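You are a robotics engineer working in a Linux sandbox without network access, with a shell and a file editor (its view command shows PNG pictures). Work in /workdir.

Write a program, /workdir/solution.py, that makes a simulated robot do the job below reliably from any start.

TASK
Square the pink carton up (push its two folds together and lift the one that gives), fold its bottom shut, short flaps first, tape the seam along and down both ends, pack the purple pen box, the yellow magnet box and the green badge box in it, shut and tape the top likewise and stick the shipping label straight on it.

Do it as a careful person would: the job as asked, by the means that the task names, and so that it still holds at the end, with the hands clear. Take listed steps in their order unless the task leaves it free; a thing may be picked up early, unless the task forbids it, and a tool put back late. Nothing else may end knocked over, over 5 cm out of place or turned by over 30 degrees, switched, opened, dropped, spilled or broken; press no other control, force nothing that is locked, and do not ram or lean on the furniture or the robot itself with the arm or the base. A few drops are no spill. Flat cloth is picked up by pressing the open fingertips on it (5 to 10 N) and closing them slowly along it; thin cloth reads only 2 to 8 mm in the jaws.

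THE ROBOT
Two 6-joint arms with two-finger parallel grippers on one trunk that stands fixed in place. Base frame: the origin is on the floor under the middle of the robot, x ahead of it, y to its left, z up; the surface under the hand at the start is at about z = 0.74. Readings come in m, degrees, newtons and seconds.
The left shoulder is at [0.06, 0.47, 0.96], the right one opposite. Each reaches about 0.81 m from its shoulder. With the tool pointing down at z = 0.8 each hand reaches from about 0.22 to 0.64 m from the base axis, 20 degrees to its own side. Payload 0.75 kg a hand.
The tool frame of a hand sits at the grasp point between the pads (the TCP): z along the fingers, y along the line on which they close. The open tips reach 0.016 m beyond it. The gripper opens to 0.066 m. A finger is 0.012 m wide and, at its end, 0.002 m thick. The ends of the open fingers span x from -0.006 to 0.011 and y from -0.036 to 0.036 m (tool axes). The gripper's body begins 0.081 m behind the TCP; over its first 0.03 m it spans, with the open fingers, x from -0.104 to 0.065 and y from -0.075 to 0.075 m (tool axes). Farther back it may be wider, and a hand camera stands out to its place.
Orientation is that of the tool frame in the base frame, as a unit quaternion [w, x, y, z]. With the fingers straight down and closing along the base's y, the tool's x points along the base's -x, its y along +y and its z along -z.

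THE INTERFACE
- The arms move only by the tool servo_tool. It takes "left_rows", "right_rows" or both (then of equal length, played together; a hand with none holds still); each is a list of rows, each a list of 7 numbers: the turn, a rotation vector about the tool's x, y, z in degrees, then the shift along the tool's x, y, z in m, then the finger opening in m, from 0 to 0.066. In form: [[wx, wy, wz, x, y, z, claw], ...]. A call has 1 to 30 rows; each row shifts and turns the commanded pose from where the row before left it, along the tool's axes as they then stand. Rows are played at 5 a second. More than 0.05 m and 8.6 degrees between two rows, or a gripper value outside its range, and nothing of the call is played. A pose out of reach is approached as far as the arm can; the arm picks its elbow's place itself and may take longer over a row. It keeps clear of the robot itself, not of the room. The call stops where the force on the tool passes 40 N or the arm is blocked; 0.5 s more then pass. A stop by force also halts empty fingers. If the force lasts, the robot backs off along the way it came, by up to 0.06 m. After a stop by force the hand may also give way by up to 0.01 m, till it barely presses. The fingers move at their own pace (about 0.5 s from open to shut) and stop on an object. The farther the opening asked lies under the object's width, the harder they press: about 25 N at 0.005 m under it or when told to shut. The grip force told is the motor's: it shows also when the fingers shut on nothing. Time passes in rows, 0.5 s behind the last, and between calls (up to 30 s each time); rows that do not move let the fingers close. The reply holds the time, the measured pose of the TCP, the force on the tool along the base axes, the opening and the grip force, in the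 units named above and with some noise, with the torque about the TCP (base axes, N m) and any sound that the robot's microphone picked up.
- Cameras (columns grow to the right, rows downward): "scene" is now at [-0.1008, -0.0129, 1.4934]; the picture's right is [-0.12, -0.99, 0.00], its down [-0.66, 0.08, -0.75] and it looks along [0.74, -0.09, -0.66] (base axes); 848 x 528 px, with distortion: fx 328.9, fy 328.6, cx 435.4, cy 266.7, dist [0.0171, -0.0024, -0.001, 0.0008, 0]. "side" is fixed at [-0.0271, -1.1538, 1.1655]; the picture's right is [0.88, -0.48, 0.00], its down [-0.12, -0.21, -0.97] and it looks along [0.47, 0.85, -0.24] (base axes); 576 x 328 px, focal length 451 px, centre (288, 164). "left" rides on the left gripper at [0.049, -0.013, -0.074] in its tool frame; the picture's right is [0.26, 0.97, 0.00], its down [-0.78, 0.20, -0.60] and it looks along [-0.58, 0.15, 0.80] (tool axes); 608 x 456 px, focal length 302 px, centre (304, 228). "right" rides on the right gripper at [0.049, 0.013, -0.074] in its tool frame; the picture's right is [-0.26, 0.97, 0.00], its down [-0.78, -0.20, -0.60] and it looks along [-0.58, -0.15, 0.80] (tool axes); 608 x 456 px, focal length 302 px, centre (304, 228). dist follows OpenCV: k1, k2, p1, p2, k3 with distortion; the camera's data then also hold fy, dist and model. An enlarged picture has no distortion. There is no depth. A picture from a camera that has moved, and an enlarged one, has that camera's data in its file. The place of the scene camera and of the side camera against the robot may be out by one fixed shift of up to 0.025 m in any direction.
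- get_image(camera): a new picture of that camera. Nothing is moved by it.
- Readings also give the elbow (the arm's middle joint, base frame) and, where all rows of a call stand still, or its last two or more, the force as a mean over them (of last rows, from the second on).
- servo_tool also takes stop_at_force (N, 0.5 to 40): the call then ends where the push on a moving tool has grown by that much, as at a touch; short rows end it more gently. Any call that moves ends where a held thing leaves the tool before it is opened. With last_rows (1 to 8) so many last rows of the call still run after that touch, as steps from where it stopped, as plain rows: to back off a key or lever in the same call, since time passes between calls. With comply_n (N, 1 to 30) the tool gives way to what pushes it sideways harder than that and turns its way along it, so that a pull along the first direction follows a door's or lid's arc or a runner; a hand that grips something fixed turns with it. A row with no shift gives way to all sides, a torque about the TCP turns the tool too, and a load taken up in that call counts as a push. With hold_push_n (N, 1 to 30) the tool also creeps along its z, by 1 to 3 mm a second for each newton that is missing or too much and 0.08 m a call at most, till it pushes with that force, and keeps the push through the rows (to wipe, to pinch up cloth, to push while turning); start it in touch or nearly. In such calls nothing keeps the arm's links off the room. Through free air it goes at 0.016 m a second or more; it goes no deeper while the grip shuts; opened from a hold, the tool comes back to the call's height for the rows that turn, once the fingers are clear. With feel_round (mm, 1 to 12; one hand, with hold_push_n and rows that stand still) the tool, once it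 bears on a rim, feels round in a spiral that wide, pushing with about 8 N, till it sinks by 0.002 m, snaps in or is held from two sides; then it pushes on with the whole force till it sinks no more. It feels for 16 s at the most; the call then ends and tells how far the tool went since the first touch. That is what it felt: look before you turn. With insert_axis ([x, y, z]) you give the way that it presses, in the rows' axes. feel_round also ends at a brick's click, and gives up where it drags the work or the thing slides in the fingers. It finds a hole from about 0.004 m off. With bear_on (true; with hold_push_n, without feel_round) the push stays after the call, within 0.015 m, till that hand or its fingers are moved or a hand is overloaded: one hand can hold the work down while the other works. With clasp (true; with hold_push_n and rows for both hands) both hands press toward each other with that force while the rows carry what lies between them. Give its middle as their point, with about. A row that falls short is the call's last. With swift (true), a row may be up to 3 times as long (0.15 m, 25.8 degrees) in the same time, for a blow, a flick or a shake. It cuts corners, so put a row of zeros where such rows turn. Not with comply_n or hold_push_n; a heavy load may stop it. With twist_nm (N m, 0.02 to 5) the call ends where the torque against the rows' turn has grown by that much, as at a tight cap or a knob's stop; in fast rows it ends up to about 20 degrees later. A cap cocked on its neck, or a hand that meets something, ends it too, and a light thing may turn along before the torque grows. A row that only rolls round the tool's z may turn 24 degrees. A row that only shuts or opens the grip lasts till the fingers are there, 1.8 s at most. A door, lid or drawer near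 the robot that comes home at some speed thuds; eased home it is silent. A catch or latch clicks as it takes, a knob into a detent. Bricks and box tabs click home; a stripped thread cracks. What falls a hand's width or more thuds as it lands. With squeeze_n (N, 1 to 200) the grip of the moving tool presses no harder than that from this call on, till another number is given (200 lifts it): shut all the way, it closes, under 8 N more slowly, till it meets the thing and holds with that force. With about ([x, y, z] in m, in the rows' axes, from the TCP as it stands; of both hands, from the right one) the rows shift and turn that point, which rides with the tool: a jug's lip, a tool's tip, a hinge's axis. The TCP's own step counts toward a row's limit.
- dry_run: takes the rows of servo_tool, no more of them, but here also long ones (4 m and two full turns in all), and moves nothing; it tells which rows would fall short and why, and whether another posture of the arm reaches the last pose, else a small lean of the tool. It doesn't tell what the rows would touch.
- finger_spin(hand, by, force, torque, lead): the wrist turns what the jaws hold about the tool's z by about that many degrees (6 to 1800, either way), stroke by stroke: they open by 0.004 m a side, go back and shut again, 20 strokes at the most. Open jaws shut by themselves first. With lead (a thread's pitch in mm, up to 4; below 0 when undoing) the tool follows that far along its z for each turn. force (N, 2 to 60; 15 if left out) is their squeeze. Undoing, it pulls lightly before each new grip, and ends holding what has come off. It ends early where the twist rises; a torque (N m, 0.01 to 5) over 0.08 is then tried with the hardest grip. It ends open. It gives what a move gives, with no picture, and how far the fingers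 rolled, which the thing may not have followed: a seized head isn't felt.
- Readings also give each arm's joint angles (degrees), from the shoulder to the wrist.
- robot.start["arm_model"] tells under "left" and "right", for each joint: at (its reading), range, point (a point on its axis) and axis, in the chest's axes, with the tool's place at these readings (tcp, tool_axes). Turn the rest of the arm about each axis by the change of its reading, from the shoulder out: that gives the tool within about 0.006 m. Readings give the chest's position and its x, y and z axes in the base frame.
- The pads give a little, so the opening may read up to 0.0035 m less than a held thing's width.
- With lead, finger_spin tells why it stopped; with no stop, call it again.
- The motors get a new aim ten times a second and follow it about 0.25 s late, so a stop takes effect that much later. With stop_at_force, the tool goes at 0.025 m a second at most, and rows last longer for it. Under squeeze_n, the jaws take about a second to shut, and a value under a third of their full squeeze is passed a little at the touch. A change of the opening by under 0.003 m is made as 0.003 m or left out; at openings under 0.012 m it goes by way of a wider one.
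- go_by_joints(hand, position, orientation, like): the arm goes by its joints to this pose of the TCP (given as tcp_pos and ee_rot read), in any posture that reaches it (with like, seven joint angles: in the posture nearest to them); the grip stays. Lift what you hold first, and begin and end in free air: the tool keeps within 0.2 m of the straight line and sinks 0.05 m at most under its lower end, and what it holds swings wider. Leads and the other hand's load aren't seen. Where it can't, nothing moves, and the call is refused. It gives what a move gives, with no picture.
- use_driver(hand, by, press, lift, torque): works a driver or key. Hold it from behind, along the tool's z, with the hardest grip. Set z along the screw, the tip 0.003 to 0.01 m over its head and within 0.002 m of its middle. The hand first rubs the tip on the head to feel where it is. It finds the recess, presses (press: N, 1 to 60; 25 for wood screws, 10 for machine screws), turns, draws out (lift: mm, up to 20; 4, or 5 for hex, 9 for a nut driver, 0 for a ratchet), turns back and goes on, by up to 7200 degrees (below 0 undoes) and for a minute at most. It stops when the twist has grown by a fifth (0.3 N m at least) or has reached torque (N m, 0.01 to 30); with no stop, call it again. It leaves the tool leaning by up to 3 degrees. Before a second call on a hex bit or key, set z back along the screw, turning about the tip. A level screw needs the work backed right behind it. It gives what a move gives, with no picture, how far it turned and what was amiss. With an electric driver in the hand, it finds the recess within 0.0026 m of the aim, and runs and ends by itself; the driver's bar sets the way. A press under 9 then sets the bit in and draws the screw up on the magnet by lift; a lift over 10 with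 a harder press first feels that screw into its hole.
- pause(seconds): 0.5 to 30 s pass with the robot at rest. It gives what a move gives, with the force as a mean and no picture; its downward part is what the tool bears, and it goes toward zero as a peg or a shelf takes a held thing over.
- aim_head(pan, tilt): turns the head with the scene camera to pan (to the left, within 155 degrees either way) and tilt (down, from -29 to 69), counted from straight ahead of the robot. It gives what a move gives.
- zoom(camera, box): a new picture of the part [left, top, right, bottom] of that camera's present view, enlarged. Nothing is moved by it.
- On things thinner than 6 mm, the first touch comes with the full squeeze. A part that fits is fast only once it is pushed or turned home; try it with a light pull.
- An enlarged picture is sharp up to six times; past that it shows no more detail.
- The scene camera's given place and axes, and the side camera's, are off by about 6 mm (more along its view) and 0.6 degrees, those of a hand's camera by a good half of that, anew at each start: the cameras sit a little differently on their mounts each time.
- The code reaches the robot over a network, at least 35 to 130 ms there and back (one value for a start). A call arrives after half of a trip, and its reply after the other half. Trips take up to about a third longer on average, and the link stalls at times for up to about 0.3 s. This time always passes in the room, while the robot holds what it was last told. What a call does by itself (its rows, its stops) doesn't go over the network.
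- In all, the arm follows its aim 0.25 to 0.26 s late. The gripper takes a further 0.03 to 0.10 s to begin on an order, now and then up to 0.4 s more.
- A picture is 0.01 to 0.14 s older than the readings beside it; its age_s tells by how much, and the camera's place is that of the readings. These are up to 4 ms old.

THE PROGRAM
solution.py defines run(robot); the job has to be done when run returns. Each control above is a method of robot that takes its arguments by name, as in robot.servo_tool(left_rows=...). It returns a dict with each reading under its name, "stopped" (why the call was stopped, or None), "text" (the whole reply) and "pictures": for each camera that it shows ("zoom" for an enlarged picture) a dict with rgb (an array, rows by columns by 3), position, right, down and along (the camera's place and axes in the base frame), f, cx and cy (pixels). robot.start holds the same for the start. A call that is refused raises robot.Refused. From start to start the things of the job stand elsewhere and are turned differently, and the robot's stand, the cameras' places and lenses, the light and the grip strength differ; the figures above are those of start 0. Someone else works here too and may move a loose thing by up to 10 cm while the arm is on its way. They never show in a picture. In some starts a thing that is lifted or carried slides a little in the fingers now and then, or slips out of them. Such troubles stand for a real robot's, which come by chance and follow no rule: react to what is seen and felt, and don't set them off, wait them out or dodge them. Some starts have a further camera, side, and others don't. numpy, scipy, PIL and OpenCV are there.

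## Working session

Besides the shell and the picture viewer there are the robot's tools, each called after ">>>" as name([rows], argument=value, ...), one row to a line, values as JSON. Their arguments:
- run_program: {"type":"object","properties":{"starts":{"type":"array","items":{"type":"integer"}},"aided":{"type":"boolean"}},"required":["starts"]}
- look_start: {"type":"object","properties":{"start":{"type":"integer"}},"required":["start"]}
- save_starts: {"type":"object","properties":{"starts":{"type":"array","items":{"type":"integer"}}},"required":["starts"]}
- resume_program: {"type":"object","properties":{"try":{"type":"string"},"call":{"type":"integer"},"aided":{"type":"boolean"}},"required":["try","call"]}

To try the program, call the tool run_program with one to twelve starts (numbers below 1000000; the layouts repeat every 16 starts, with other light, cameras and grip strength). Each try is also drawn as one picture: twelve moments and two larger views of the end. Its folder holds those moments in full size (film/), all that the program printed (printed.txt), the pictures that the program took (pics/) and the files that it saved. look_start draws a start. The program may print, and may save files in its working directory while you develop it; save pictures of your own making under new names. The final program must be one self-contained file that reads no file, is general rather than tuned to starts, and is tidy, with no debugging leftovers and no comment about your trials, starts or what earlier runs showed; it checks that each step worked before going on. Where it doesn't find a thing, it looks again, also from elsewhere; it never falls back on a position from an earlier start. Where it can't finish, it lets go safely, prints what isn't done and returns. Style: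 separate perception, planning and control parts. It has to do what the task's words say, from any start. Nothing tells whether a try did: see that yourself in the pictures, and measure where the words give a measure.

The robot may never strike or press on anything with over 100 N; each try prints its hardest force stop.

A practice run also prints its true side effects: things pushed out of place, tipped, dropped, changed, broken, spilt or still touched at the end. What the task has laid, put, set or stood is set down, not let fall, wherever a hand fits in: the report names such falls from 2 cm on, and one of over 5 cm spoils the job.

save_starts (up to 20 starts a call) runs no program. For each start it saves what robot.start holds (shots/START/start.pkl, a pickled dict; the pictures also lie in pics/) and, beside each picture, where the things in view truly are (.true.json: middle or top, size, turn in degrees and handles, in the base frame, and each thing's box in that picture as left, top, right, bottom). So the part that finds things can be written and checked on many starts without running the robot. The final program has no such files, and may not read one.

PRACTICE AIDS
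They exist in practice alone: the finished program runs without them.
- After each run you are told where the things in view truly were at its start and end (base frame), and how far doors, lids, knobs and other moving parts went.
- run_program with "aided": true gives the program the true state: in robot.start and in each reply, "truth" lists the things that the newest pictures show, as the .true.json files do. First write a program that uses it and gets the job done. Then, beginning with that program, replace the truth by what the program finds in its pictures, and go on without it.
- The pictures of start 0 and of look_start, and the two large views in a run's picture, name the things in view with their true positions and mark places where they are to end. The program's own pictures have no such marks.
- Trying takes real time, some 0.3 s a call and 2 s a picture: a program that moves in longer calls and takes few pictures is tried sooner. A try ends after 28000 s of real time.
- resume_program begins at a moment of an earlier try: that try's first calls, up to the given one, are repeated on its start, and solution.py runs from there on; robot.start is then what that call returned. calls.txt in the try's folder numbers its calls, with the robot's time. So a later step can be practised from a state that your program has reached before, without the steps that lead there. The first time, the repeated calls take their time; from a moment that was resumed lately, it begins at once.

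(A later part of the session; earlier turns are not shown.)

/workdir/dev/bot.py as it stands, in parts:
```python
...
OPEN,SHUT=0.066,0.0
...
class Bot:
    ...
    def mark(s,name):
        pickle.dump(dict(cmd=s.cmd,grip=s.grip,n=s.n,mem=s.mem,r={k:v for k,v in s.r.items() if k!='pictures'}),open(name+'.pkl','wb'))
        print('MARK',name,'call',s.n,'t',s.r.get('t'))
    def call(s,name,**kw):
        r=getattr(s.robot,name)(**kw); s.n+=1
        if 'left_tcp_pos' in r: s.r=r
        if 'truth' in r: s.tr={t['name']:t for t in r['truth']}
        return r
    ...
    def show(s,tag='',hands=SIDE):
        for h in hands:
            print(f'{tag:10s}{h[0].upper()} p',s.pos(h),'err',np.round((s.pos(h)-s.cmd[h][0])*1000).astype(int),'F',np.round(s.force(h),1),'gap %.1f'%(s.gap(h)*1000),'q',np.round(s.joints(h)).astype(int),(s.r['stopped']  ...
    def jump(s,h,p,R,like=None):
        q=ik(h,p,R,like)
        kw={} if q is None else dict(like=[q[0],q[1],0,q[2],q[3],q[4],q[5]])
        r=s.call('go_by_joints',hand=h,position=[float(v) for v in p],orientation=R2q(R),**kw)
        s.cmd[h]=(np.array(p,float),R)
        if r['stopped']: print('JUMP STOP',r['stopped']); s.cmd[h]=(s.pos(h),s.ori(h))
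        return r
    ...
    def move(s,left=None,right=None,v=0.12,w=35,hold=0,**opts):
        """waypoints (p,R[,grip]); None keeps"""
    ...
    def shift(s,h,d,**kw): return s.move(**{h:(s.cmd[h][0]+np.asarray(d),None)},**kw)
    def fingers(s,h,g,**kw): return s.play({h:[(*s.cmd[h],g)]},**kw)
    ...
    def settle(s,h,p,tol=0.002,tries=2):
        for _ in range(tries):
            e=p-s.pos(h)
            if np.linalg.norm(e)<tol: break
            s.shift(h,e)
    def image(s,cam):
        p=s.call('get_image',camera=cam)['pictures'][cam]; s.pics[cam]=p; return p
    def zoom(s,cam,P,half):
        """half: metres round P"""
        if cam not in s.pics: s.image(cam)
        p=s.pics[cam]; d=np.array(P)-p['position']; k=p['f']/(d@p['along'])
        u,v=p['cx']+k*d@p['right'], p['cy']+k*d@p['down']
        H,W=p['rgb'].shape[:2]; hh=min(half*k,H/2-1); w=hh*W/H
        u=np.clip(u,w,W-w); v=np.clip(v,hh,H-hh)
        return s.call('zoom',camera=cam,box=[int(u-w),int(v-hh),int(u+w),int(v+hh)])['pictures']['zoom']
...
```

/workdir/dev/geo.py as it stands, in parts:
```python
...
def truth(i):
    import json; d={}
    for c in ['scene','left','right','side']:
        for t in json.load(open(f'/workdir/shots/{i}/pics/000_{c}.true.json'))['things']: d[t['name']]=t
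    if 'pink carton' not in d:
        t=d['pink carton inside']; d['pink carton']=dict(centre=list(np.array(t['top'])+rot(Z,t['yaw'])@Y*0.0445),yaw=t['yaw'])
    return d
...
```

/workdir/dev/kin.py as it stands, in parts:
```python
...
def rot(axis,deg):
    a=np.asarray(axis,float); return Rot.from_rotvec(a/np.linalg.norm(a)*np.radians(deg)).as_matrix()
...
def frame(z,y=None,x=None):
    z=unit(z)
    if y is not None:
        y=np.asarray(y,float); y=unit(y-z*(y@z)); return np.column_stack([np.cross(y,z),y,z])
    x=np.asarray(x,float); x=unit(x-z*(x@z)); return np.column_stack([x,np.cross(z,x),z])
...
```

```bash
cd /workdir/dev; cat kin.py bot.py geo.py cam.py; cat last.sh sheet.py
```

```text
import numpy as np
from scipy.spatial.transform import Rotation as Rot
UP=np.array([0,0,1.])
L1,L2,L3,BEND=0.3059,0.300,0.1997,11.27
def q2R(q): return Rot.from_quat([q[1],q[2],q[3],q[0]]).as_matrix()
def R2q(R):
    q=Rot.from_matrix(R).as_quat(); return [float(q[3]),float(q[0]),float(q[1]),float(q[2])]
def rot(axis,deg):
    a=np.asarray(axis,float); return Rot.from_rotvec(a/np.linalg.norm(a)*np.radians(deg)).as_matrix()
def unit(v):
    v=np.asarray(v,float); return v/np.linalg.norm(v)
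def frame(z,y=None,x=None):
    z=unit(z)
    if y is not None:
        y=np.asarray(y,float); y=unit(y-z*(y@z)); return np.column_stack([np.cross(y,z),y,z])
    x=np.asarray(x,float); x=unit(x-z*(x@z)); return np.column_stack([x,np.cross(z,x),z])
SIDE={'left':1,'right':-1}
LIM=np.array([[-175,175],[-104,70],[2,178],[-175,175],[-105,126],[-175,175]],float)
def shoulder(h): return np.array([0.06,0.47*SIDE[h],0.96])
X,Y,Z=np.eye(3)
def fk(h,q):
    s=SIDE[h]
    if len(q)==7: q=[q[0],q[1],q[3],q[4],q[5],q[6]]
    R=rot(Z,-s*q[0])@rot(Y,q[1]); e=shoulder(h)+R@rot(Y,BEND)@Z*L1
    R=R@rot(Y,q[2]); w=e+R@Z*L2
    R=R@rot(Z,-s*q[3])@rot(Y,q[4])@rot(Z,-s*q[5])
    return w+R@Z*L3,R,e,w
def ik(h,p,R,near=None):
    """all elbow-up solutions"""
    s=SIDE[h]; w=np.asarray(p)-R[:,2]*L3-shoulder(h)
    d=np.linalg.norm(w)
    if d>L1+L2 or d<0.05: return None
    hd=np.degrees(np.arctan2(w[1],w[0])); r=np.hypot(w[0],w[1])
    a=np.degrees(np.arccos((L1*L1+d*d-L2*L2)/(2*L1*d))); b=np.degrees(np.arccos((L2*L2+d*d-L1*L1)/(2*L2*d)))
    el=np.degrees(np.arctan2(r,w[2])); q2=el-a-BEND; q3=el+b-q2
    M=(rot(Z,hd)@rot(Y,q2+q3)).T@R
    q5=np.degrees(np.arccos(np.clip(M[2,2],-1,1))); q4=np.degrees(np.arctan2(M[1,2],M[0,2])); q6=np.degrees(np.arctan2(M[2,1],-M[2,0]))
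    wr=lambda x:(x+180)%360-180
    sols=[np.array([-s*hd,q2,q3,wr(-s*q4),q5,wr(-s*q6)]),np.array([-s*hd,q2,q3,wr(-s*(q4+180)),-q5,wr(-s*(q6+180))])]
    if near is None: near=np.array([0,0,90,0,60,0.])
    near=np.asarray(near,float)
    if len(near)==7: near=near[[0,1,3,4,5,6]]
    sols.sort(key=lambda q:np.abs(q-near)[3:].sum())
    return sols[0]
def margin(q):
    return -99 if q is None else float(np.minimum(q-LIM[:,0],LIM[:,1]-q).min())
from kin import *
import time, pickle, os, json
np.set_printoptions(precision=3,suppress=True,linewidth=200)
OPEN,SHUT=0.066,0.0
TABLE=0.74
def angle(Ra,Rb): return np.degrees(np.linalg.norm(Rot.from_matrix(Ra.T@Rb).as_rotvec()))
def slerp(Ra,Rb,t): return Ra@Rot.from_rotvec(Rot.from_matrix(Ra.T@Rb).as_rotvec()*t).as_matrix()
class Bot:
    def __init__(s,robot,state=None):
        s.robot=robot; s.r=robot.start; s.n=0; s.pics={}; s.log=[]
        s.cmd={h:(s.pos(h),s.ori(h)) for h in SIDE}; s.grip={h:OPEN for h in SIDE}; s.mem={}
        if state:
            d=pickle.load(open(state,'rb')); s.cmd,s.grip,s.n,s.mem,s.r=d['cmd'],d['grip'],d['n'],d['mem'],d['r']
    def mark(s,name):
        pickle.dump(dict(cmd=s.cmd,grip=s.grip,n=s.n,mem=s.mem,r={k:v for k,v in s.r.items() if k!='pictures'}),open(name+'.pkl','wb'))
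        print('MARK',name,'call',s.n,'t',s.r.get('t'))
    def call(s,name,**kw):
        r=getattr(s.robot,name)(**kw); s.n+=1
        if 'left_tcp_pos' in r: s.r=r
        if 'truth' in r: s.tr={t['name']:t for t in r['truth']}
        return r
    def pos(s,h): return np.array(s.r[h+'_tcp_pos'])
    def ori(s,h): return q2R(s.r[h+'_ee_rot'])
    def force(s,h): return np.array(s.r.get(h+'_mean force',s.r[h+'_force']))
    def gap(s,h): return s.r[h+'_finger_gap']
    def joints(s,h): return np.array(s.r[h+'_joint angles'])[[0,1,3,4,5,6]]
    def show(s,tag='',hands=SIDE):
        for h in hands:
            print(f'{tag:10s}{h[0].upper()} p',s.pos(h),'err',np.round((s.pos(h)-s.cmd[h][0])*1000).astype(int),'F',np.round(s.force(h),1),'gap %.1f'%(s.gap(h)*1000),'q',np.round(s.joints(h)).astype(int),(s.r['stopped'] or '')[:90])
    def jump(s,h,p,R,like=None):
        q=ik(h,p,R,like)
        kw={} if q is None else dict(like=[q[0],q[1],0,q[2],q[3],q[4],q[5]])
        r=s.call('go_by_joints',hand=h,position=[float(v) for v in p],orientation=R2q(R),**kw)
        s.cmd[h]=(np.array(p,float),R)
        if r['stopped']: print('JUMP STOP',r['stopped']); s.cmd[h]=(s.pos(h),s.ori(h))
        return r
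    def play(s,tracks,**opts):
        """tracks: hand -> list of (p,R,grip), one per row"""
        n=len(next(iter(tracks.values())))
        for a in range(0,n,30):
            kw={}
            for h,tr in tracks.items():
                p,R=s.cmd[h]; rows=[]
                for (p1,R1,g) in tr[a:a+30]:
                    rows.append([*map(float,Rot.from_matrix(R.T@R1).as_rotvec(degrees=True)),*map(float,R.T@(p1-p)),float(g)]); p,R=p1,R1
                kw[h+'_rows']=rows; s.cmd[h]=(np.array(p),R); s.grip[h]=g
            r=s.call('servo_tool',**kw,**opts)
            odd=[l for l in r['text'].split('\n') if not l.startswith(('left_','right_','chest','head','t:','left joints','right joints','stops so far','stopped'))]
            if odd: print('   NOTE',odd)
            if r['stopped']:
                if 'as much as was asked' not in r['stopped']: print('   STOP',r['stopped'])
                for h in tracks: s.cmd[h]=(s.pos(h),s.cmd[h][1] if angle(s.cmd[h][1],s.ori(h))<3 and 'asked' in r['stopped'] else s.ori(h))
                return r
            if 'hold_push_n' in opts:
                for h in tracks:
                    p,R=s.cmd[h]; z=R[:,2]; s.cmd[h]=(p+z*((s.pos(h)-p)@z+opts['hold_push_n']/1700),R)
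        return r
    def move(s,left=None,right=None,v=0.12,w=35,hold=0,**opts):
        """waypoints (p,R[,grip]); None keeps"""
        ways={h:(x if isinstance(x,list) else [x]) for h,x in (('left',left),('right',right)) if x is not None}
        m=max(map(len,ways.values())); cur={h:(*s.cmd[h],s.grip[h]) for h in ways}; tracks={h:[] for h in ways}
        for k in range(m):
            nxt={}
            for h,ws in ways.items():
                x=tuple(ws[min(k,len(ws)-1)])+(None,)
                nxt[h]=tuple(c if a is None else a for a,c in zip(x[:3],cur[h]))
            n=max(max(int(np.ceil(np.linalg.norm(nxt[h][0]-cur[h][0])/(v*0.2)-1e-6)),int(np.ceil(angle(nxt[h][1],cur[h][1])/(w*0.2)-1e-6)),1) for h in ways)
            for h in ways:
                for i in range(1,n+1):
                    tracks[h].append((cur[h][0]+(np.asarray(nxt[h][0])-cur[h][0])*i/n,slerp(cur[h][1],nxt[h][1],i/n),nxt[h][2]))
            cur=nxt
        for h in ways:
            tracks[h]+=[tracks[h][-1]]*hold
            q=s.joints(h)
            for i,(p,R,g) in enumerate(tracks[h]):
                q1=ik(h,p,R,q)
                if margin(q1)<0 or np.abs(q1-q).max()>40: print('   PLAN WARN',h,i,p,q,q1); break
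                q=q1
        return s.play(tracks,**opts)
    def shift(s,h,d,**kw): return s.move(**{h:(s.cmd[h][0]+np.asarray(d),None)},**kw)
    def fingers(s,h,g,**kw): return s.play({h:[(*s.cmd[h],g)]},**kw)
    def touch(s,h,d,f=3,**kw): return s.shift(h,d,v=0.02,stop_at_force=f,**kw)
    def settle(s,h,p,tol=0.002,tries=2):
        for _ in range(tries):
            e=p-s.pos(h)
            if np.linalg.norm(e)<tol: break
            s.shift(h,e)
    def image(s,cam):
        p=s.call('get_image',camera=cam)['pictures'][cam]; s.pics[cam]=p; return p
    def zoom(s,cam,P,half):
        """half: metres round P"""
        if cam not in s.pics: s.image(cam)
        p=s.pics[cam]; d=np.array(P)-p['position']; k=p['f']/(d@p['along'])
        u,v=p['cx']+k*d@p['right'], p['cy']+k*d@p['down']
        H,W=p['rgb'].shape[:2]; hh=min(half*k,H/2-1); w=hh*W/H
        u=np.clip(u,w,W-w); v=np.clip(v,hh,H-hh)
        return s.call('zoom',camera=cam,box=[int(u-w),int(v-hh),int(u+w),int(v+hh)])['pictures']['zoom']
    def carton(s,tag=''):
        o=[]
        for n,t in sorted(s.tr.items()):
            if n=='pink carton': o.insert(0,f"C {t['centre']} yaw {t['yaw']} tilt {t['tilt']}")
            elif n.startswith('pink') and 'now' in t: o.append(''.join(w[0] for w in n.split()[2:])+':%g'%t['now'])
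        print(tag,'CARTON',' '.join(o))
from kin import *
def boxpts(lo,hi,step=0.012):
    ax=[np.linspace(a,b,max(2,int(np.ceil((b-a)/step))+1)) for a,b in zip(lo,hi)]
    G=np.stack(np.meshgrid(*ax,indexing='ij'),-1).reshape(-1,3)
    return G[(np.isclose(G,lo)|np.isclose(G,hi)).any(1)]
_cache={}
def handparts(h,gap):
    key=(h,round(gap,3))
    if key in _cache: return _cache[key]
    parts={}
    # z, x lo, x hi, inner y, outer y (from the tip's inner face)
    prof=np.array([[0.016,-0.004,0.009,0,0.002],[0,-0.011,0.014,0.002,0.010],[-0.02,-0.02,0.021,0.004,0.020],[-0.036,-0.028,0.027,0.006,0.026],[-0.052,-0.028,0.027,0.008,0.028],[-0.058,-0.021,0.021,0.008,0.028],[-0.072,-0.021,0.021,0.008,0.028]])
    F=[]
    for z in np.linspace(0.016,-0.072,15):
        a=[np.interp(-z,-prof[:,0],prof[:,k]) for k in range(1,5)]
        for s in (-1,1):
            for x in np.linspace(a[0],a[1],4):
                for y in a[2:]: F.append([x,s*(gap/2+y),z])
    F=np.array(F); parts['tip']=F[F[:,2]>-0.001]; parts['finger']=F[F[:,2]<=-0.001]
    parts['rail']=np.vstack([boxpts([-0.022,-0.076,-0.10],[0.022,0.076,-0.072]),boxpts([-0.038,-0.035,-0.10],[0.034,0.035,-0.085])])
    yc=-0.013*SIDE[h]
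    parts['cam']=boxpts([0.04,yc-0.013,-0.088],[0.065,yc+0.013,-0.063])
    D=boxpts([-0.021,-0.022,-0.012],[0.021,0.022,0.012])@rot(Y,30).T+[-0.086,0,-0.111]
    parts['d405']=np.vstack([D,boxpts([-0.075,-0.012,-0.135],[-0.04,0.012,-0.115])])
    parts['motor']=np.vstack([boxpts([-0.042,-0.02,-0.135],[0.02,0.02,-0.10]),boxpts([-0.035,-0.035,-0.215],[0.035,0.035,-0.135],0.02)])
    _cache[key]=parts; return parts
def armpts(h,p,R,gap,near=None):
    out={k:p+v@R.T for k,v in handparts(h,gap).items()}
    q=ik(h,p,R,near)
    if q is not None:
        _,_,e,w=fk(h,q); d=unit(e-w); a=unit(np.cross(d,Z+1e-3)); c=np.cross(d,a)
        ring=np.array([a*np.cos(t)+c*np.sin(t) for t in np.arange(8)*np.pi/4])
        out['forearm']=np.vstack([w+d*s+ring*(0.038 if s<0.11 else 0.025) for s in np.arange(0,0.3,0.025)])
    return out,q
class Box:
    def __init__(s,c,R,size): s.c=np.array(c,float); s.R=R if np.ndim(R) else rot(Z,R); s.h=np.array(size,float)/2
    def dist(s,P):
        d=np.abs((P-s.c)@s.R)-s.h
        return np.linalg.norm(np.maximum(d,0),axis=1)+np.minimum(d.max(1),0)
    def pts(s,step=0.012): return s.c+boxpts(-s.h,s.h,step)@s.R.T
    def moved(s,p,R): return Box(p+R@s.c,R@s.R,s.h*2)
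class Cyl:
    def __init__(s,c,R,r,hh): s.c=np.array(c,float); s.R=R; s.r=r; s.hh=hh
    def dist(s,P):
        L=(P-s.c)@s.R; d=np.stack([np.hypot(L[:,0],L[:,1])-s.r,np.abs(L[:,2])-s.hh],1)
        return np.linalg.norm(np.maximum(d,0),axis=1)+np.minimum(d.max(1),0)
    def pts(s,step=0.012):
        return s.c+np.array([[s.r*np.cos(t),s.r*np.sin(t),z] for t in np.linspace(0,2*np.pi,max(10,int(6.3*s.r/step)),endpoint=False) for z in np.linspace(-s.hh,s.hh,5)])@s.R.T
    def moved(s,p,R): return Cyl(p+R@s.c,R@s.R,s.r,s.hh)
I3=np.eye(3)
GUN={'roller':Cyl([0,0,0],I3,0.012,0.026),'roll':Cyl([-0.107,0.0615,0],I3,0.054,0.025),'handle':Box([-0.235,0.033,0],I3,[0.12,0.024,0.038]),
     'blade':Box([-0.015,0.019,0],I3,[0.004,0.014,0.05]),'plate':Box([-0.10,0.035,-0.028],I3,[0.19,0.05,0.003])}
GUN_P,GUN_R=np.array([0.642,-0.541,0.769]),rot(Z,10)
def gun_at(p,R): return {k:v.moved(p,R) for k,v in GUN.items()}
def room(tr=None):
    o={'table':Box([0.62,-0.1,0.69],I3,[0.7,1.6,0.1]),'card':Box([0.871,-0.289,0.873],rot(Z,-8)@rot(Y,27),[0.005,0.42,0.3])}
    o.update(gun_at(GUN_P,GUN_R))
    for n,t in (tr or {}).items():
        if n.endswith(' box'): o[n]=Box(t['centre'],t['yaw'],t['size'])
        if n=='shipping label':
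            R=rot(Z,t['yaw']); o['feeder']=Box(np.array(t['centre'])+R@[0,0.026,-0.038],R,[0.12,0.118,0.075]); o['label']=Box(t['centre'],R,[0.076,0.114,0.002])
    return o
def clear(parts,obs,lim=0.015,skip=()):
    out=[]
    for a,P in parts.items():
        for n,o in obs.items():
            if (a,n) in skip: continue
            d=o.dist(P).min()
            if d<lim: out.append((round(d*1000),a,n))
    return sorted(out)
def between(A,B):
    from scipy.spatial import cKDTree
    best=(9,)
    for b,Q in B.items():
        t=cKDTree(Q)
        for a,P in A.items(): best=min(best,(t.query(P)[0].min(),a,b))
    return (round(best[0]*1000),)+best[1:]
def draw(groups,out='/workdir/tmp/s.png',scale=700,c=(0.42,-0.15,0.9)):
    from PIL import Image,ImageDraw
    W=520; im=Image.new('RGB',(3*W,W*len(groups)),'white'); d=ImageDraw.Draw(im)
    for r,g in enumerate(groups):
        for k,(u,v) in enumerate([(-Y,-X),(-Y,-Z),(X,-Z)]):
            for P,col in g:
                for x,y in zip((P-c)@u*scale,(P-c)@v*scale):
                    if abs(x)<W/2 and abs(y)<W/2: d.rectangle([k*W+W/2+x,r*W+W/2+y,k*W+W/2+x+1,r*W+W/2+y+1],fill=col)
    im.save(out)
def truth(i):
    import json; d={}
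    for c in ['scene','left','right','side']:
        for t in json.load(open(f'/workdir/shots/{i}/pics/000_{c}.true.json'))['things']: d[t['name']]=t
    if 'pink carton' not in d:
        t=d['pink carton inside']; d['pink carton']=dict(centre=list(np.array(t['top'])+rot(Z,t['yaw'])@Y*0.0445),yaw=t['yaw'])
    return d
def lean(d,deg): return np.asarray(d)*np.sin(np.radians(deg))-Z*np.cos(np.radians(deg))
import json, numpy as np, cv2
from PIL import Image
def load(path):
    p=json.load(open(path[:-4]+'.json'))
    for k in ('position','right','down','along'): p[k]=np.array(p[k])
    p['rgb']=np.array(Image.open(path).convert('RGB')); return p
def ray(p,u,v):
    x,y=(u-p['cx'])/p['f'],(v-p['cy'])/p.get('fy',p['f'])
    if 'dist' in p:
        x,y=cv2.undistortPoints(np.array([[[x,y]]],float),np.eye(3),np.array(p['dist'],float))[0,0]
    return p['right']*x+p['down']*y+p['along']
def onz(p,u,v,z):
    d=ray(p,u,v); return p['position']+d*(z-p['position'][2])/d[2]
def proj(p,P):
    d=np.atleast_2d(P)-p['position']; c=np.stack([d@p['right'],d@p['down'],d@p['along']],1)
    K=np.array([[p['f'],0,p['cx']],[0,p.get('fy',p['f']),p['cy']],[0,0,1]])
    return cv2.projectPoints(c,np.zeros(3),np.zeros(3),K,np.array(p.get('dist',[0]*5),float))[0][:,0]
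def ortho(p,z,x0,x1,y0,y1,res=0.0005):
    xs=np.arange(x1,x0,-res); ys=np.arange(y1,y0,-res)
    XX,YY=np.meshgrid(xs,ys,indexing='ij'); P=np.stack([XX,YY,np.full_like(XX,z)],-1).reshape(-1,3)
    uv=proj(p,P).reshape(len(xs),len(ys),2).astype(np.float32)
    im=cv2.remap(p['rgb'],uv[...,0],uv[...,1],cv2.INTER_LINEAR)
    return im
def grid(im,x0,x1,y0,y1,res,step=0.02):
    im=im.copy()
    for x in np.arange(np.ceil(x0/step)*step,x1,step):
        r=int((x1-x)/res); o=im.copy(); cv2.line(o,(0,r),(im.shape[1],r),(0,0,255),1); im=cv2.addWeighted(im,.7,o,.3,0); cv2.putText(im,'%.2f'%x,(0,r),0,0.35,(255,0,0))
    for y in np.arange(np.ceil(y0/step)*step,y1,step):
        c=int((y1-y)/res); o=im.copy(); cv2.line(o,(c,0),(c,im.shape[0]),(0,0,255),1); im=cv2.addWeighted(im,.7,o,.3,0); cv2.putText(im,'%.2f'%y,(c-15,10),0,0.35,(255,0,0))
    return im
#!/bin/bash
# usage: last.sh COLS W [glob]
d=$(ls -d /workdir/runs/* | tail -1); echo $d
n=$(wc -c < $d/printed.txt); head -c $((n>3000 ? n-2900 : 0)) $d/printed.txt | tail -n ${4:-60} | cut -c1-220
python3 /workdir/dev/sheet.py $1 $2 $(ls $d/pics/${3:-*zoom.png} | grep -v /000_)
import sys
from PIL import Image, ImageDraw
import os
def sheet(paths,out,cols=2,w=760):
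    ims=[Image.open(p).convert('RGB') for p in paths]
    ims=[i.resize((w,int(i.height*w/i.width)),Image.LANCZOS) for i in ims]
    h=max(i.height for i in ims); rows=(len(ims)+cols-1)//cols
    S=Image.new('RGB',(cols*w,rows*h))
    for k,i in enumerate(ims):
        d=ImageDraw.Draw(i); d.rectangle([0,0,110,12],fill=(0,0,0)); d.text((2,0),os.path.basename(paths[k])[:-4],fill=(255,255,0))
        S.paste(i,((k%cols)*w,(k//cols)*h))
    S.save(out)
if __name__=='__main__':
    sheet(sys.argv[3:],'/workdir/tmp/s.png',int(sys.argv[1]),int(sys.argv[2]))
```

View /workdir/start0/pics/000_scene.png

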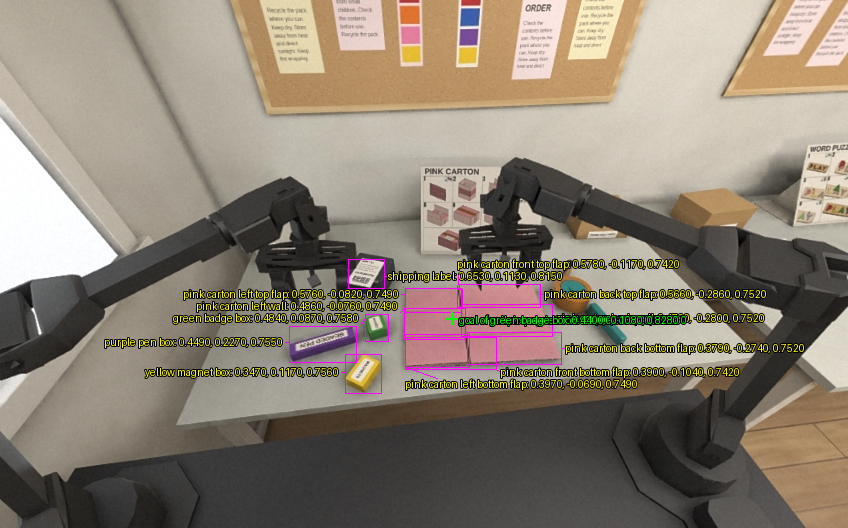

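```bash
cd /workdir/dev; python3 -c "
from geo import *
for i in range(16):
    t=truth(i)
    print(i,[ (n[:12],t[n].get('centre'),t[n].get('yaw')) for n in t if n in ('pink carton','teal tape gun','shipping label') or n.endswith(' box')])
t=truth(0)
for n in t: print(t[n])
"; ls ../runs/013_start13 ../runs/013_start13/pics
```

```text
0 [('pink carton', [0.484, -0.111, 0.742], -94.0), ('purple pen b', [0.449, 0.227, 0.755], 104.0), ('yellow magne', [0.347, 0.117, 0.756], 147.0), ('green badge ', [0.484, 0.087, 0.758], -165.0), ('shipping lab', [0.653, 0.113, 0.815], -112.0)]
1 [('pink carton', [0.478, -0.124, 0.742], -86.0), ('purple pen b', [0.491, 0.112, 0.755], 60.0), ('yellow magne', [0.359, 0.086, 0.756], -30.0), ('green badge ', [0.531, 0.241, 0.758], -95.0), ('shipping lab', [0.6, 0.12, 0.815], -90.0)]
2 [('pink carton', [0.447, -0.128, 0.742], -69.0), ('purple pen b', [0.521, 0.229, 0.755], 178.0), ('yellow magne', [0.361, 0.128, 0.756], 84.0), ('green badge ', [0.489, 0.113, 0.758], -65.0), ('shipping lab', [0.627, 0.129, 0.815], -97.0)]
3 [('pink carton', [0.503, -0.128, 0.742], -87.0), ('purple pen b', [0.416, 0.164, 0.755], -177.0), ('yellow magne', [0.366, 0.046, 0.756], -11.0), ('green badge ', [0.477, 0.062, 0.758], -46.0), ('shipping lab', [0.653, 0.085, 0.815], -119.0)]
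4 [('pink carton', [0.41, -0.113, 0.742], -78.0), ('purple pen b', [0.503, 0.227, 0.755], -177.0), ('yellow magne', [0.338, 0.079, 0.756], 107.0), ('green badge ', [0.449, 0.088, 0.758], -108.0), ('shipping lab', [0.609, 0.097, 0.815], -92.0)]
5 [('pink carton', [0.401, -0.122, 0.742], -82.0), ('purple pen b', [0.436, 0.176, 0.755], -10.0), ('yellow magne', [0.483, 0.081, 0.756], -35.0), ('green badge ', [0.449, 0.291, 0.758], 64.0), ('shipping lab', [0.629, 0.096, 0.815], -72.0)]
6 [('pink carton', [0.434, -0.126, 0.742], -59.0), ('purple pen b', [0.445, 0.174, 0.755], -1.0), ('yellow magne', [0.475, 0.267, 0.756], -1.0), ('green badge ', [0.362, 0.057, 0.758], -71.0), ('shipping lab', [0.613, 0.137, 0.815], -75.0)]
7 [('pink carton', [0.409, -0.148, 0.742], -80.0), ('purple pen b', [0.479, 0.257, 0.755], -38.0), ('yellow magne', [0.356, 0.043, 0.756], -151.0), ('green badge ', [0.513, 0.072, 0.758], 86.0), ('shipping lab', [0.626, 0.142, 0.815], -78.0), ('teal tape gu', [0.494, -0.516, 0.769], 10.0)]
8 [('pink carton', [0.447, -0.131, 0.742], -60.0), ('purple pen b', [0.394, 0.109, 0.755], -106.0), ('yellow magne', [0.588, 0.238, 0.756], 145.0), ('green badge ', [0.549, 0.103, 0.758], 163.0), ('shipping lab', [0.643, 0.091, 0.815], -87.0)]
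9 [('purple pen b', [0.525, 0.25, 0.755], 92.0), ('yellow magne', [0.37, 0.09, 0.756], -6.0), ('green badge ', [0.396, 0.209, 0.758], -87.0), ('shipping lab', [0.618, 0.085, 0.815], -115.0), ('pink carton', [np.float64(0.470682409663421), np.float64(-0.13049100029425625), np.float64(0.828)], -101.0)]
10 [('purple pen b', [0.463, 0.152, 0.755], -2.0), ('yellow magne', [0.415, 0.081, 0.756], -1.0), ('green badge ', [0.445, 0.248, 0.758], -98.0), ('shipping lab', [0.624, 0.174, 0.815], -111.0), ('teal tape gu', [0.494, -0.516, 0.769], 10.0), ('pink carton', [np.float64(0.47543901429657853), np.float64(-0.116328950052811), np.float64(0.828)], -93.0)]
11 [('pink carton', [0.461, -0.084, 0.742], -97.0), ('purple pen b', [0.489, 0.245, 0.755], -160.0), ('yellow magne', [0.353, 0.112, 0.756], 101.0), ('green badge ', [0.497, 0.152, 0.758], 174.0), ('shipping lab', [0.648, 0.115, 0.815], -118.0)]
12 [('pink carton', [0.475, -0.061, 0.742], -91.0), ('purple pen b', [0.539, 0.237, 0.755], -154.0), ('yellow magne', [0.369, 0.138, 0.756], -79.0), ('green badge ', [0.468, 0.104, 0.758], -173.0), ('shipping lab', [0.707, 0.169, 0.815], -59.0)]
13 [('pink carton', [0.47, -0.055, 0.742], -90.0), ('purple pen b', [0.456, 0.25, 0.755], 31.0), ('yellow magne', [0.355, 0.136, 0.756], 7.0), ('green badge ', [0.515, 0.128, 0.758], -87.0), ('shipping lab', [0.6, 0.17, 0.815], -90.0)]
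14 [('pink carton', [0.505, -0.141, 0.742], -89.0), ('purple pen b', [0.379, 0.194, 0.755], -136.0), ('yellow magne', [0.391, 0.042, 0.756], -74.0), ('green badge ', [0.498, 0.21, 0.758], -166.0), ('shipping lab', [0.623, 0.123, 0.815], -118.0)]
15 [('pink carton', [0.47, -0.105, 0.742], -90.0), ('purple pen b', [0.453, 0.189, 0.755], 16.0), ('yellow magne', [0.379, 0.06, 0.756], 91.0), ('green badge ', [0.477, 0.059, 0.758], 7.0), ('shipping lab', [0.6, 0.12, 0.815], -90.0)]
{'name': 'pink carton', 'centre': [0.484, -0.111, 0.742], 'size': [0.24, 0.101, 0.004], 'yaw': -94.0, 'tilt': 0, 'foot_top_z': [0.74, 0.743]}
{'name': 'purple pen box', 'centre': [0.449, 0.227, 0.755], 'size': [0.165, 0.036, 0.03], 'yaw': 104.0, 'tilt': 0, 'foot_top_z': [0.74, 0.77], 'box': [197, 172, 234, 193]}
{'name': 'pink carton inside', 'top': [0.44, -0.108, 0.828], 'size': [0.228, 0.158], 'yaw': -94.0}
{'name': 'yellow magnet box', 'centre': [0.347, 0.117, 0.756], 'size': [0.075, 0.05, 0.032], 'yaw': 147.0, 'tilt': 0, 'foot_top_z': [0.74, 0.772], 'box': [180, 187, 210, 203]}
{'name': 'green badge box', 'centre': [0.484, 0.087, 0.758], 'size': [0.055, 0.05, 0.036], 'yaw': -165.0, 'tilt': 0, 'foot_top_z': [0.74, 0.776], 'box': [230, 182, 254, 200]}
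{'name': 'shipping label', 'centre': [0.653, 0.113, 0.815], 'size': [0.076, 0.114, 0.0], 'yaw': -112.0, 'tilt': 0, 'foot_top_z': [0.814, 0.816], 'box': [268, 161, 305, 168]}
{'name': 'pink carton back bottom flap', 'centre': [0.379, -0.274, 0.752], 'handles': [[0.342, -0.31, 0.752]], 'moves': 'turns', 'axis': [-0.07, -1.0, 0.0], 'pivot': [0.422, -0.277, 0.752], 'now': 0.0, 'shut_open': [90.0, 0.0], 'box': [228, 221, 301, 267]}
{'name': 'pink carton front bottom flap', 'centre': [0.39, -0.104, 0.742], 'handles': [[0.358, -0.063, 0.742]], 'moves': 'turns', 'axis': [0.07, 1.0, 0.0], 'pivot': [0.433, -0.107, 0.742], 'now': 0.0, 'shut_open': [90.0, 0.0], 'box': [210, 208, 239, 241]}
{'name': 'pink carton left bottom flap', 'centre': [0.397, -0.069, 0.749], 'handles': [[0.36, -0.094, 0.75]], 'moves': 'turns', 'axis': [-0.07, -1.0, 0.03], 'pivot': [0.44, -0.072, 0.749], 'now': 0.0, 'shut_open': [90.0, 0.0], 'box': [211, 203, 261, 226]}
{'name': 'pink carton right bottom flap', 'centre': [0.38, -0.309, 0.745], 'handles': [[0.348, -0.279, 0.744]], 'moves': 'turns', 'axis': [0.07, 1.0, -0.03], 'pivot': [0.424, -0.312, 0.745], 'now': -0.0, 'shut_open': [90.0, 0.0], 'box': [239, 241, 303, 269]}
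{'name': 'pink carton back wall', 'centre': [0.473, -0.28, 0.752], 'moves': 'turns', 'axis': [-1.0, 0.07, 0.0], 'pivot': [0.465, -0.4, 0.75], 'now': 178.0, 'shut_open': [90.0, 0.0], 'box': [261, 215, 344, 260]}
{'name': 'pink carton left wall', 'centre': [0.486, -0.076, 0.749], 'moves': 'turns', 'axis': [-1.0, 0.07, 0.0], 'pivot': [0.481, -0.16, 0.75], 'now': 2.0, 'shut_open': [90.0, 0.0], 'box': [240, 199, 293, 220]}
{'name': 'pink carton right wall', 'centre': [0.47, -0.315, 0.745], 'moves': 'turns', 'axis': [-1.0, 0.07, 0.0], 'pivot': [0.476, -0.23, 0.743], 'now': 2.0, 'shut_open': [90.0, 0.0], 'box': [303, 252, 342, 261]}
{'name': 'pink carton back top flap', 'centre': [0.566, -0.286, 0.752], 'handles': [[0.601, -0.289, 0.752]], 'moves': 'turns', 'axis': [0.07, 1.0, 0.0], 'pivot': [0.523, -0.283, 0.752], 'now': 0.0, 'shut_open': [90.0, 0.0], 'box': [296, 211, 366, 251]}
{'name': 'pink carton left top flap', 'centre': [0.576, -0.082, 0.749], 'handles': [[0.611, -0.084, 0.749]], 'moves': 'turns', 'axis': [0.07, 1.0, -0.03], 'pivot': [0.533, -0.079, 0.749], 'now': 0.0, 'shut_open': [90.0, 0.0], 'box': [271, 195, 322, 215]}
{'name': 'pink carton front top flap', 'centre': [0.578, -0.117, 0.742], 'handles': [[0.612, -0.119, 0.742]], 'moves': 'turns', 'axis': [-0.07, -1.0, 0.0], 'pivot': [0.535, -0.114, 0.742], 'now': 0.0, 'shut_open': [90.0, 0.0]}
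../runs/013_start13:
calls.txt
film
film.png
grip.pkl
lifted.pkl
pics
printed.txt
solution.py

../runs/013_start13/pics:
000_left.json
000_left.png
000_right.json
000_right.png
000_scene.json
000_scene.png
000_side.json
000_side.png
002_scene.json
002_scene.png
003_side.json
003_side.png
010_right.json
010_right.png
013_right.json
013_right.png
016_zoom.json
016_zoom.png
018_zoom.json
018_zoom.png
021_zoom.json
021_zoom.png
022_right.json
022_right.png
```

```bash
cd /workdir; cat >> dev/geo.py <<'E'
def gunpose(t):
    R=rot(Z,t['yaw']); return np.array(t['centre'])+R@[0.1415,-0.0505,0],R
E
cat > solution.py <<'E'
import sys; sys.path.insert(0,'/workdir/dev')
from bot import *
from geo import *
def run(robot):
    b=Bot(robot)
    b.call('aim_head',pan=-25,tilt=42); b.image('scene'); GP,GR=gunpose(b.tr['teal tape gun']); print(b.tr['teal tape gun'])
    b.jump('left',np.array([0.3,0.3,1.0]),frame(-Z,y=Y))
    g=GP+GR@[-0.195,0.033,0]; R=frame(-Z,x=-GR[:,0])
    p=g+Z*0.002
    b.jump('right',p+Z*0.1,R); b.move(right=(p+Z*0.05,R,0.06)); b.settle('right',p+Z*0.05); b.image('right')
    b.mark('above')
    b.shift('right',-Z*0.05,v=0.05,hold=3); b.show('at',['right']); print(b.r['right_ft_torque'])
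    b.fingers('right',SHUT); b.show('shut',['right']); print(b.r['right_finger_force']); b.image('right')
    b.mark('grip')
    for dz in (0.02,0.03,0.08):
        b.shift('right',Z*dz,v=0.03,hold=4); b.show('lift',['right']); print(b.r['right_ft_torque'])
        b.zoom('side',g+[0.08,0,0.05],0.15); print(b.tr.get('teal tape gun'))
    b.image('right')
    b.mark('lifted')
E
```

```text
(no output)
```

>>> run_program(starts=[13], aided=true)

```text
start 13: the program crashed; ended at 1 s after 2 calls; force stops 0; side effects: none; picture: runs/014_start13/film.png
truly, at the start (base frame, m): pink carton middle [0.47, -0.055, 0.742], turned -90.0 degrees; purple pen box middle [0.456, 0.25, 0.755], turned 31.0 degrees; pink carton inside top [0.425, -0.055, 0.828], turned -90.0 degrees; yellow magnet box middle [0.355, 0.136, 0.756], turned 7.0 degrees; green badge box middle [0.515, 0.128, 0.758], turned -87.0 degrees; shipping label middle [0.6, 0.17, 0.815], turned -90.0 degrees; pink carton left bottom flap middle [0.38, -0.02, 0.749], turned to 0.0 degrees (shut 90.0, open 0.0); pink carton front bottom flap middle [0.376, -0.055, 0.742], turned to 0.0 degrees (shut 90.0, open 0.0); label feeder middle [0.626, 0.17, 0.777], turned -90.0 degrees; pink carton back bottom flap middle [0.376, -0.225, 0.752], turned to 0.0 degrees (shut 90.0, open 0.0); pink carton left wall middle [0.47, -0.02, 0.749], turned to 2.0 degrees (shut 90.0, open 0.0); pink carton right bottom flap middle [0.38, -0.26, 0.745], turned to -0.0 degrees (shut 90.0, open 0.0); pink carton back wall middle [0.47, -0.225, 0.752], turned to 178.0 degrees (shut 90.0, open 0.0); pink carton right wall middle [0.47, -0.26, 0.745], turned to 2.0 degrees (shut 90.0, open 0.0); pink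 carton left top flap middle [0.56, -0.02, 0.749], turned to 0.0 degrees (shut 90.0, open 0.0); pink carton front top flap middle [0.564, -0.055, 0.742], turned to 0.0 degrees (shut 90.0, open 0.0)
truly, at the end (base frame, m): pink carton middle [0.47, -0.055, 0.742], turned -90.0 degrees; purple pen box middle [0.456, 0.25, 0.755], turned 31.0 degrees; pink carton inside top [0.425, -0.055, 0.828], turned -90.0 degrees; yellow magnet box middle [0.355, 0.136, 0.756], turned 7.0 degrees; green badge box middle [0.515, 0.128, 0.758], turned -87.0 degrees; shipping label middle [0.6, 0.17, 0.815], turned -90.0 degrees; pink carton left bottom flap middle [0.38, -0.02, 0.749], turned to 0.0 degrees (shut 90.0, open 0.0); pink carton front bottom flap middle [0.376, -0.055, 0.742], turned to 0.0 degrees (shut 90.0, open 0.0); label feeder middle [0.626, 0.17, 0.777], turned -90.0 degrees; pink carton back bottom flap middle [0.376, -0.225, 0.752], turned to 0.0 degrees (shut 90.0, open 0.0); pink carton left wall middle [0.47, -0.02, 0.749], turned to 2.0 degrees (shut 90.0, open 0.0); pink carton right bottom flap middle [0.38, -0.26, 0.745], turned to -0.0 degrees (shut 90.0, open 0.0); pink carton back wall middle [0.47, -0.225, 0.752], turned to 178.0 degrees (shut 90.0, open 0.0); pink carton right wall middle [0.47, -0.26, 0.745], turned to 2.0 degrees (shut 90.0, open 0.0); pink carton left top flap middle [0.56, -0.02, 0.749], turned to 0.0 degrees (shut 90.0, open 0.0); pink carton front top flap middle [0.564, -0.055, 0.742], turned to 0.0 degrees (shut 90.0, open 0.0)
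truly, parts that move: pink carton left bottom flap turns from 90 (shut) to 0 (open) degrees: 0 at the start, 0 to 0 on the way, 0 at the end; pink carton front bottom flap turns from 90 (shut) to 0 (open) degrees: 0 at the start, 0 to 0 on the way, 0 at the end; pink carton back bottom flap turns from 90 (shut) to 0 (open) degrees: 0 at the start, 0 to 0 on the way, 0 at the end; pink carton left wall turns from 90 (shut) to 0 (open) degrees: 2 at the start, 2 to 2 on the way, 2 at the end; pink carton right bottom flap turns from 90 (shut) to 0 (open) degrees: -0 at the start, -0 to -0 on the way, -0 at the end; pink carton back wall turns from 90 (shut) to 0 (open) degrees: 178 at the start, 178 to 178 on the way, 178 at the end; pink carton right wall turns from 90 (shut) to 0 (open) degrees: 2 at the start, 2 to 2 on the way, 2 at the end; pink carton left top flap turns from 90 (shut) to 0 (open) degrees: 0 at the start, 0 to 0 on the way, 0 at the end
Traceback (most recent call last):
  File "solution.py", line 6, in run
    b.call('aim_head',pan=-25,tilt=42); b.image('scene'); GP,GR=gunpose(b.tr['teal tape gun']); print(b.tr['teal tape gun'])
                                                                        ~~~~^^^^^^^^^^^^^^^^^
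KeyError: 'teal tape gun'
```

```bash
cd /workdir; python3 - <<'E'
s=open('solution.py').read()
s=s.replace("b.call('aim_head',pan=-25,tilt=42); b.image('scene');","b.jump('right',np.array([0.25,-0.25,1.0]),frame(-Z,y=Y)); b.call('aim_head',pan=-25,tilt=42); b.image('side'); b.image('scene');")
open('solution.py','w').write(s)
s=open('dev/bot.py').read()
s=s.replace("if 'truth' in r: s.tr={t['name']:t for t in r['truth']}","if 'truth' in r: s.tr={t['name']:t for t in r['truth']}; s.seen.update(s.tr)")
s=s.replace("s.pics={}; s.log=[]","s.pics={}; s.log=[]; s.seen={t['name']:t for t in robot.start.get('truth',[])}")
open('dev/bot.py','w').write(s)
s=open('solution.py').read()
s=s.replace("gunpose(b.tr['teal tape gun']); print(b.tr['teal tape gun'])","gunpose(b.seen['teal tape gun']); print(b.seen['teal tape gun'])")
open('solution.py','w').write(s)
E
python3 dev/sheet.py 2 700 runs/013_start13/pics/002_scene.png runs/013_start13/pics/003_side.png runs/013_start13/pics/010_right.png runs/013_start13/pics/016_zoom.png
```

```text
(no output)
```

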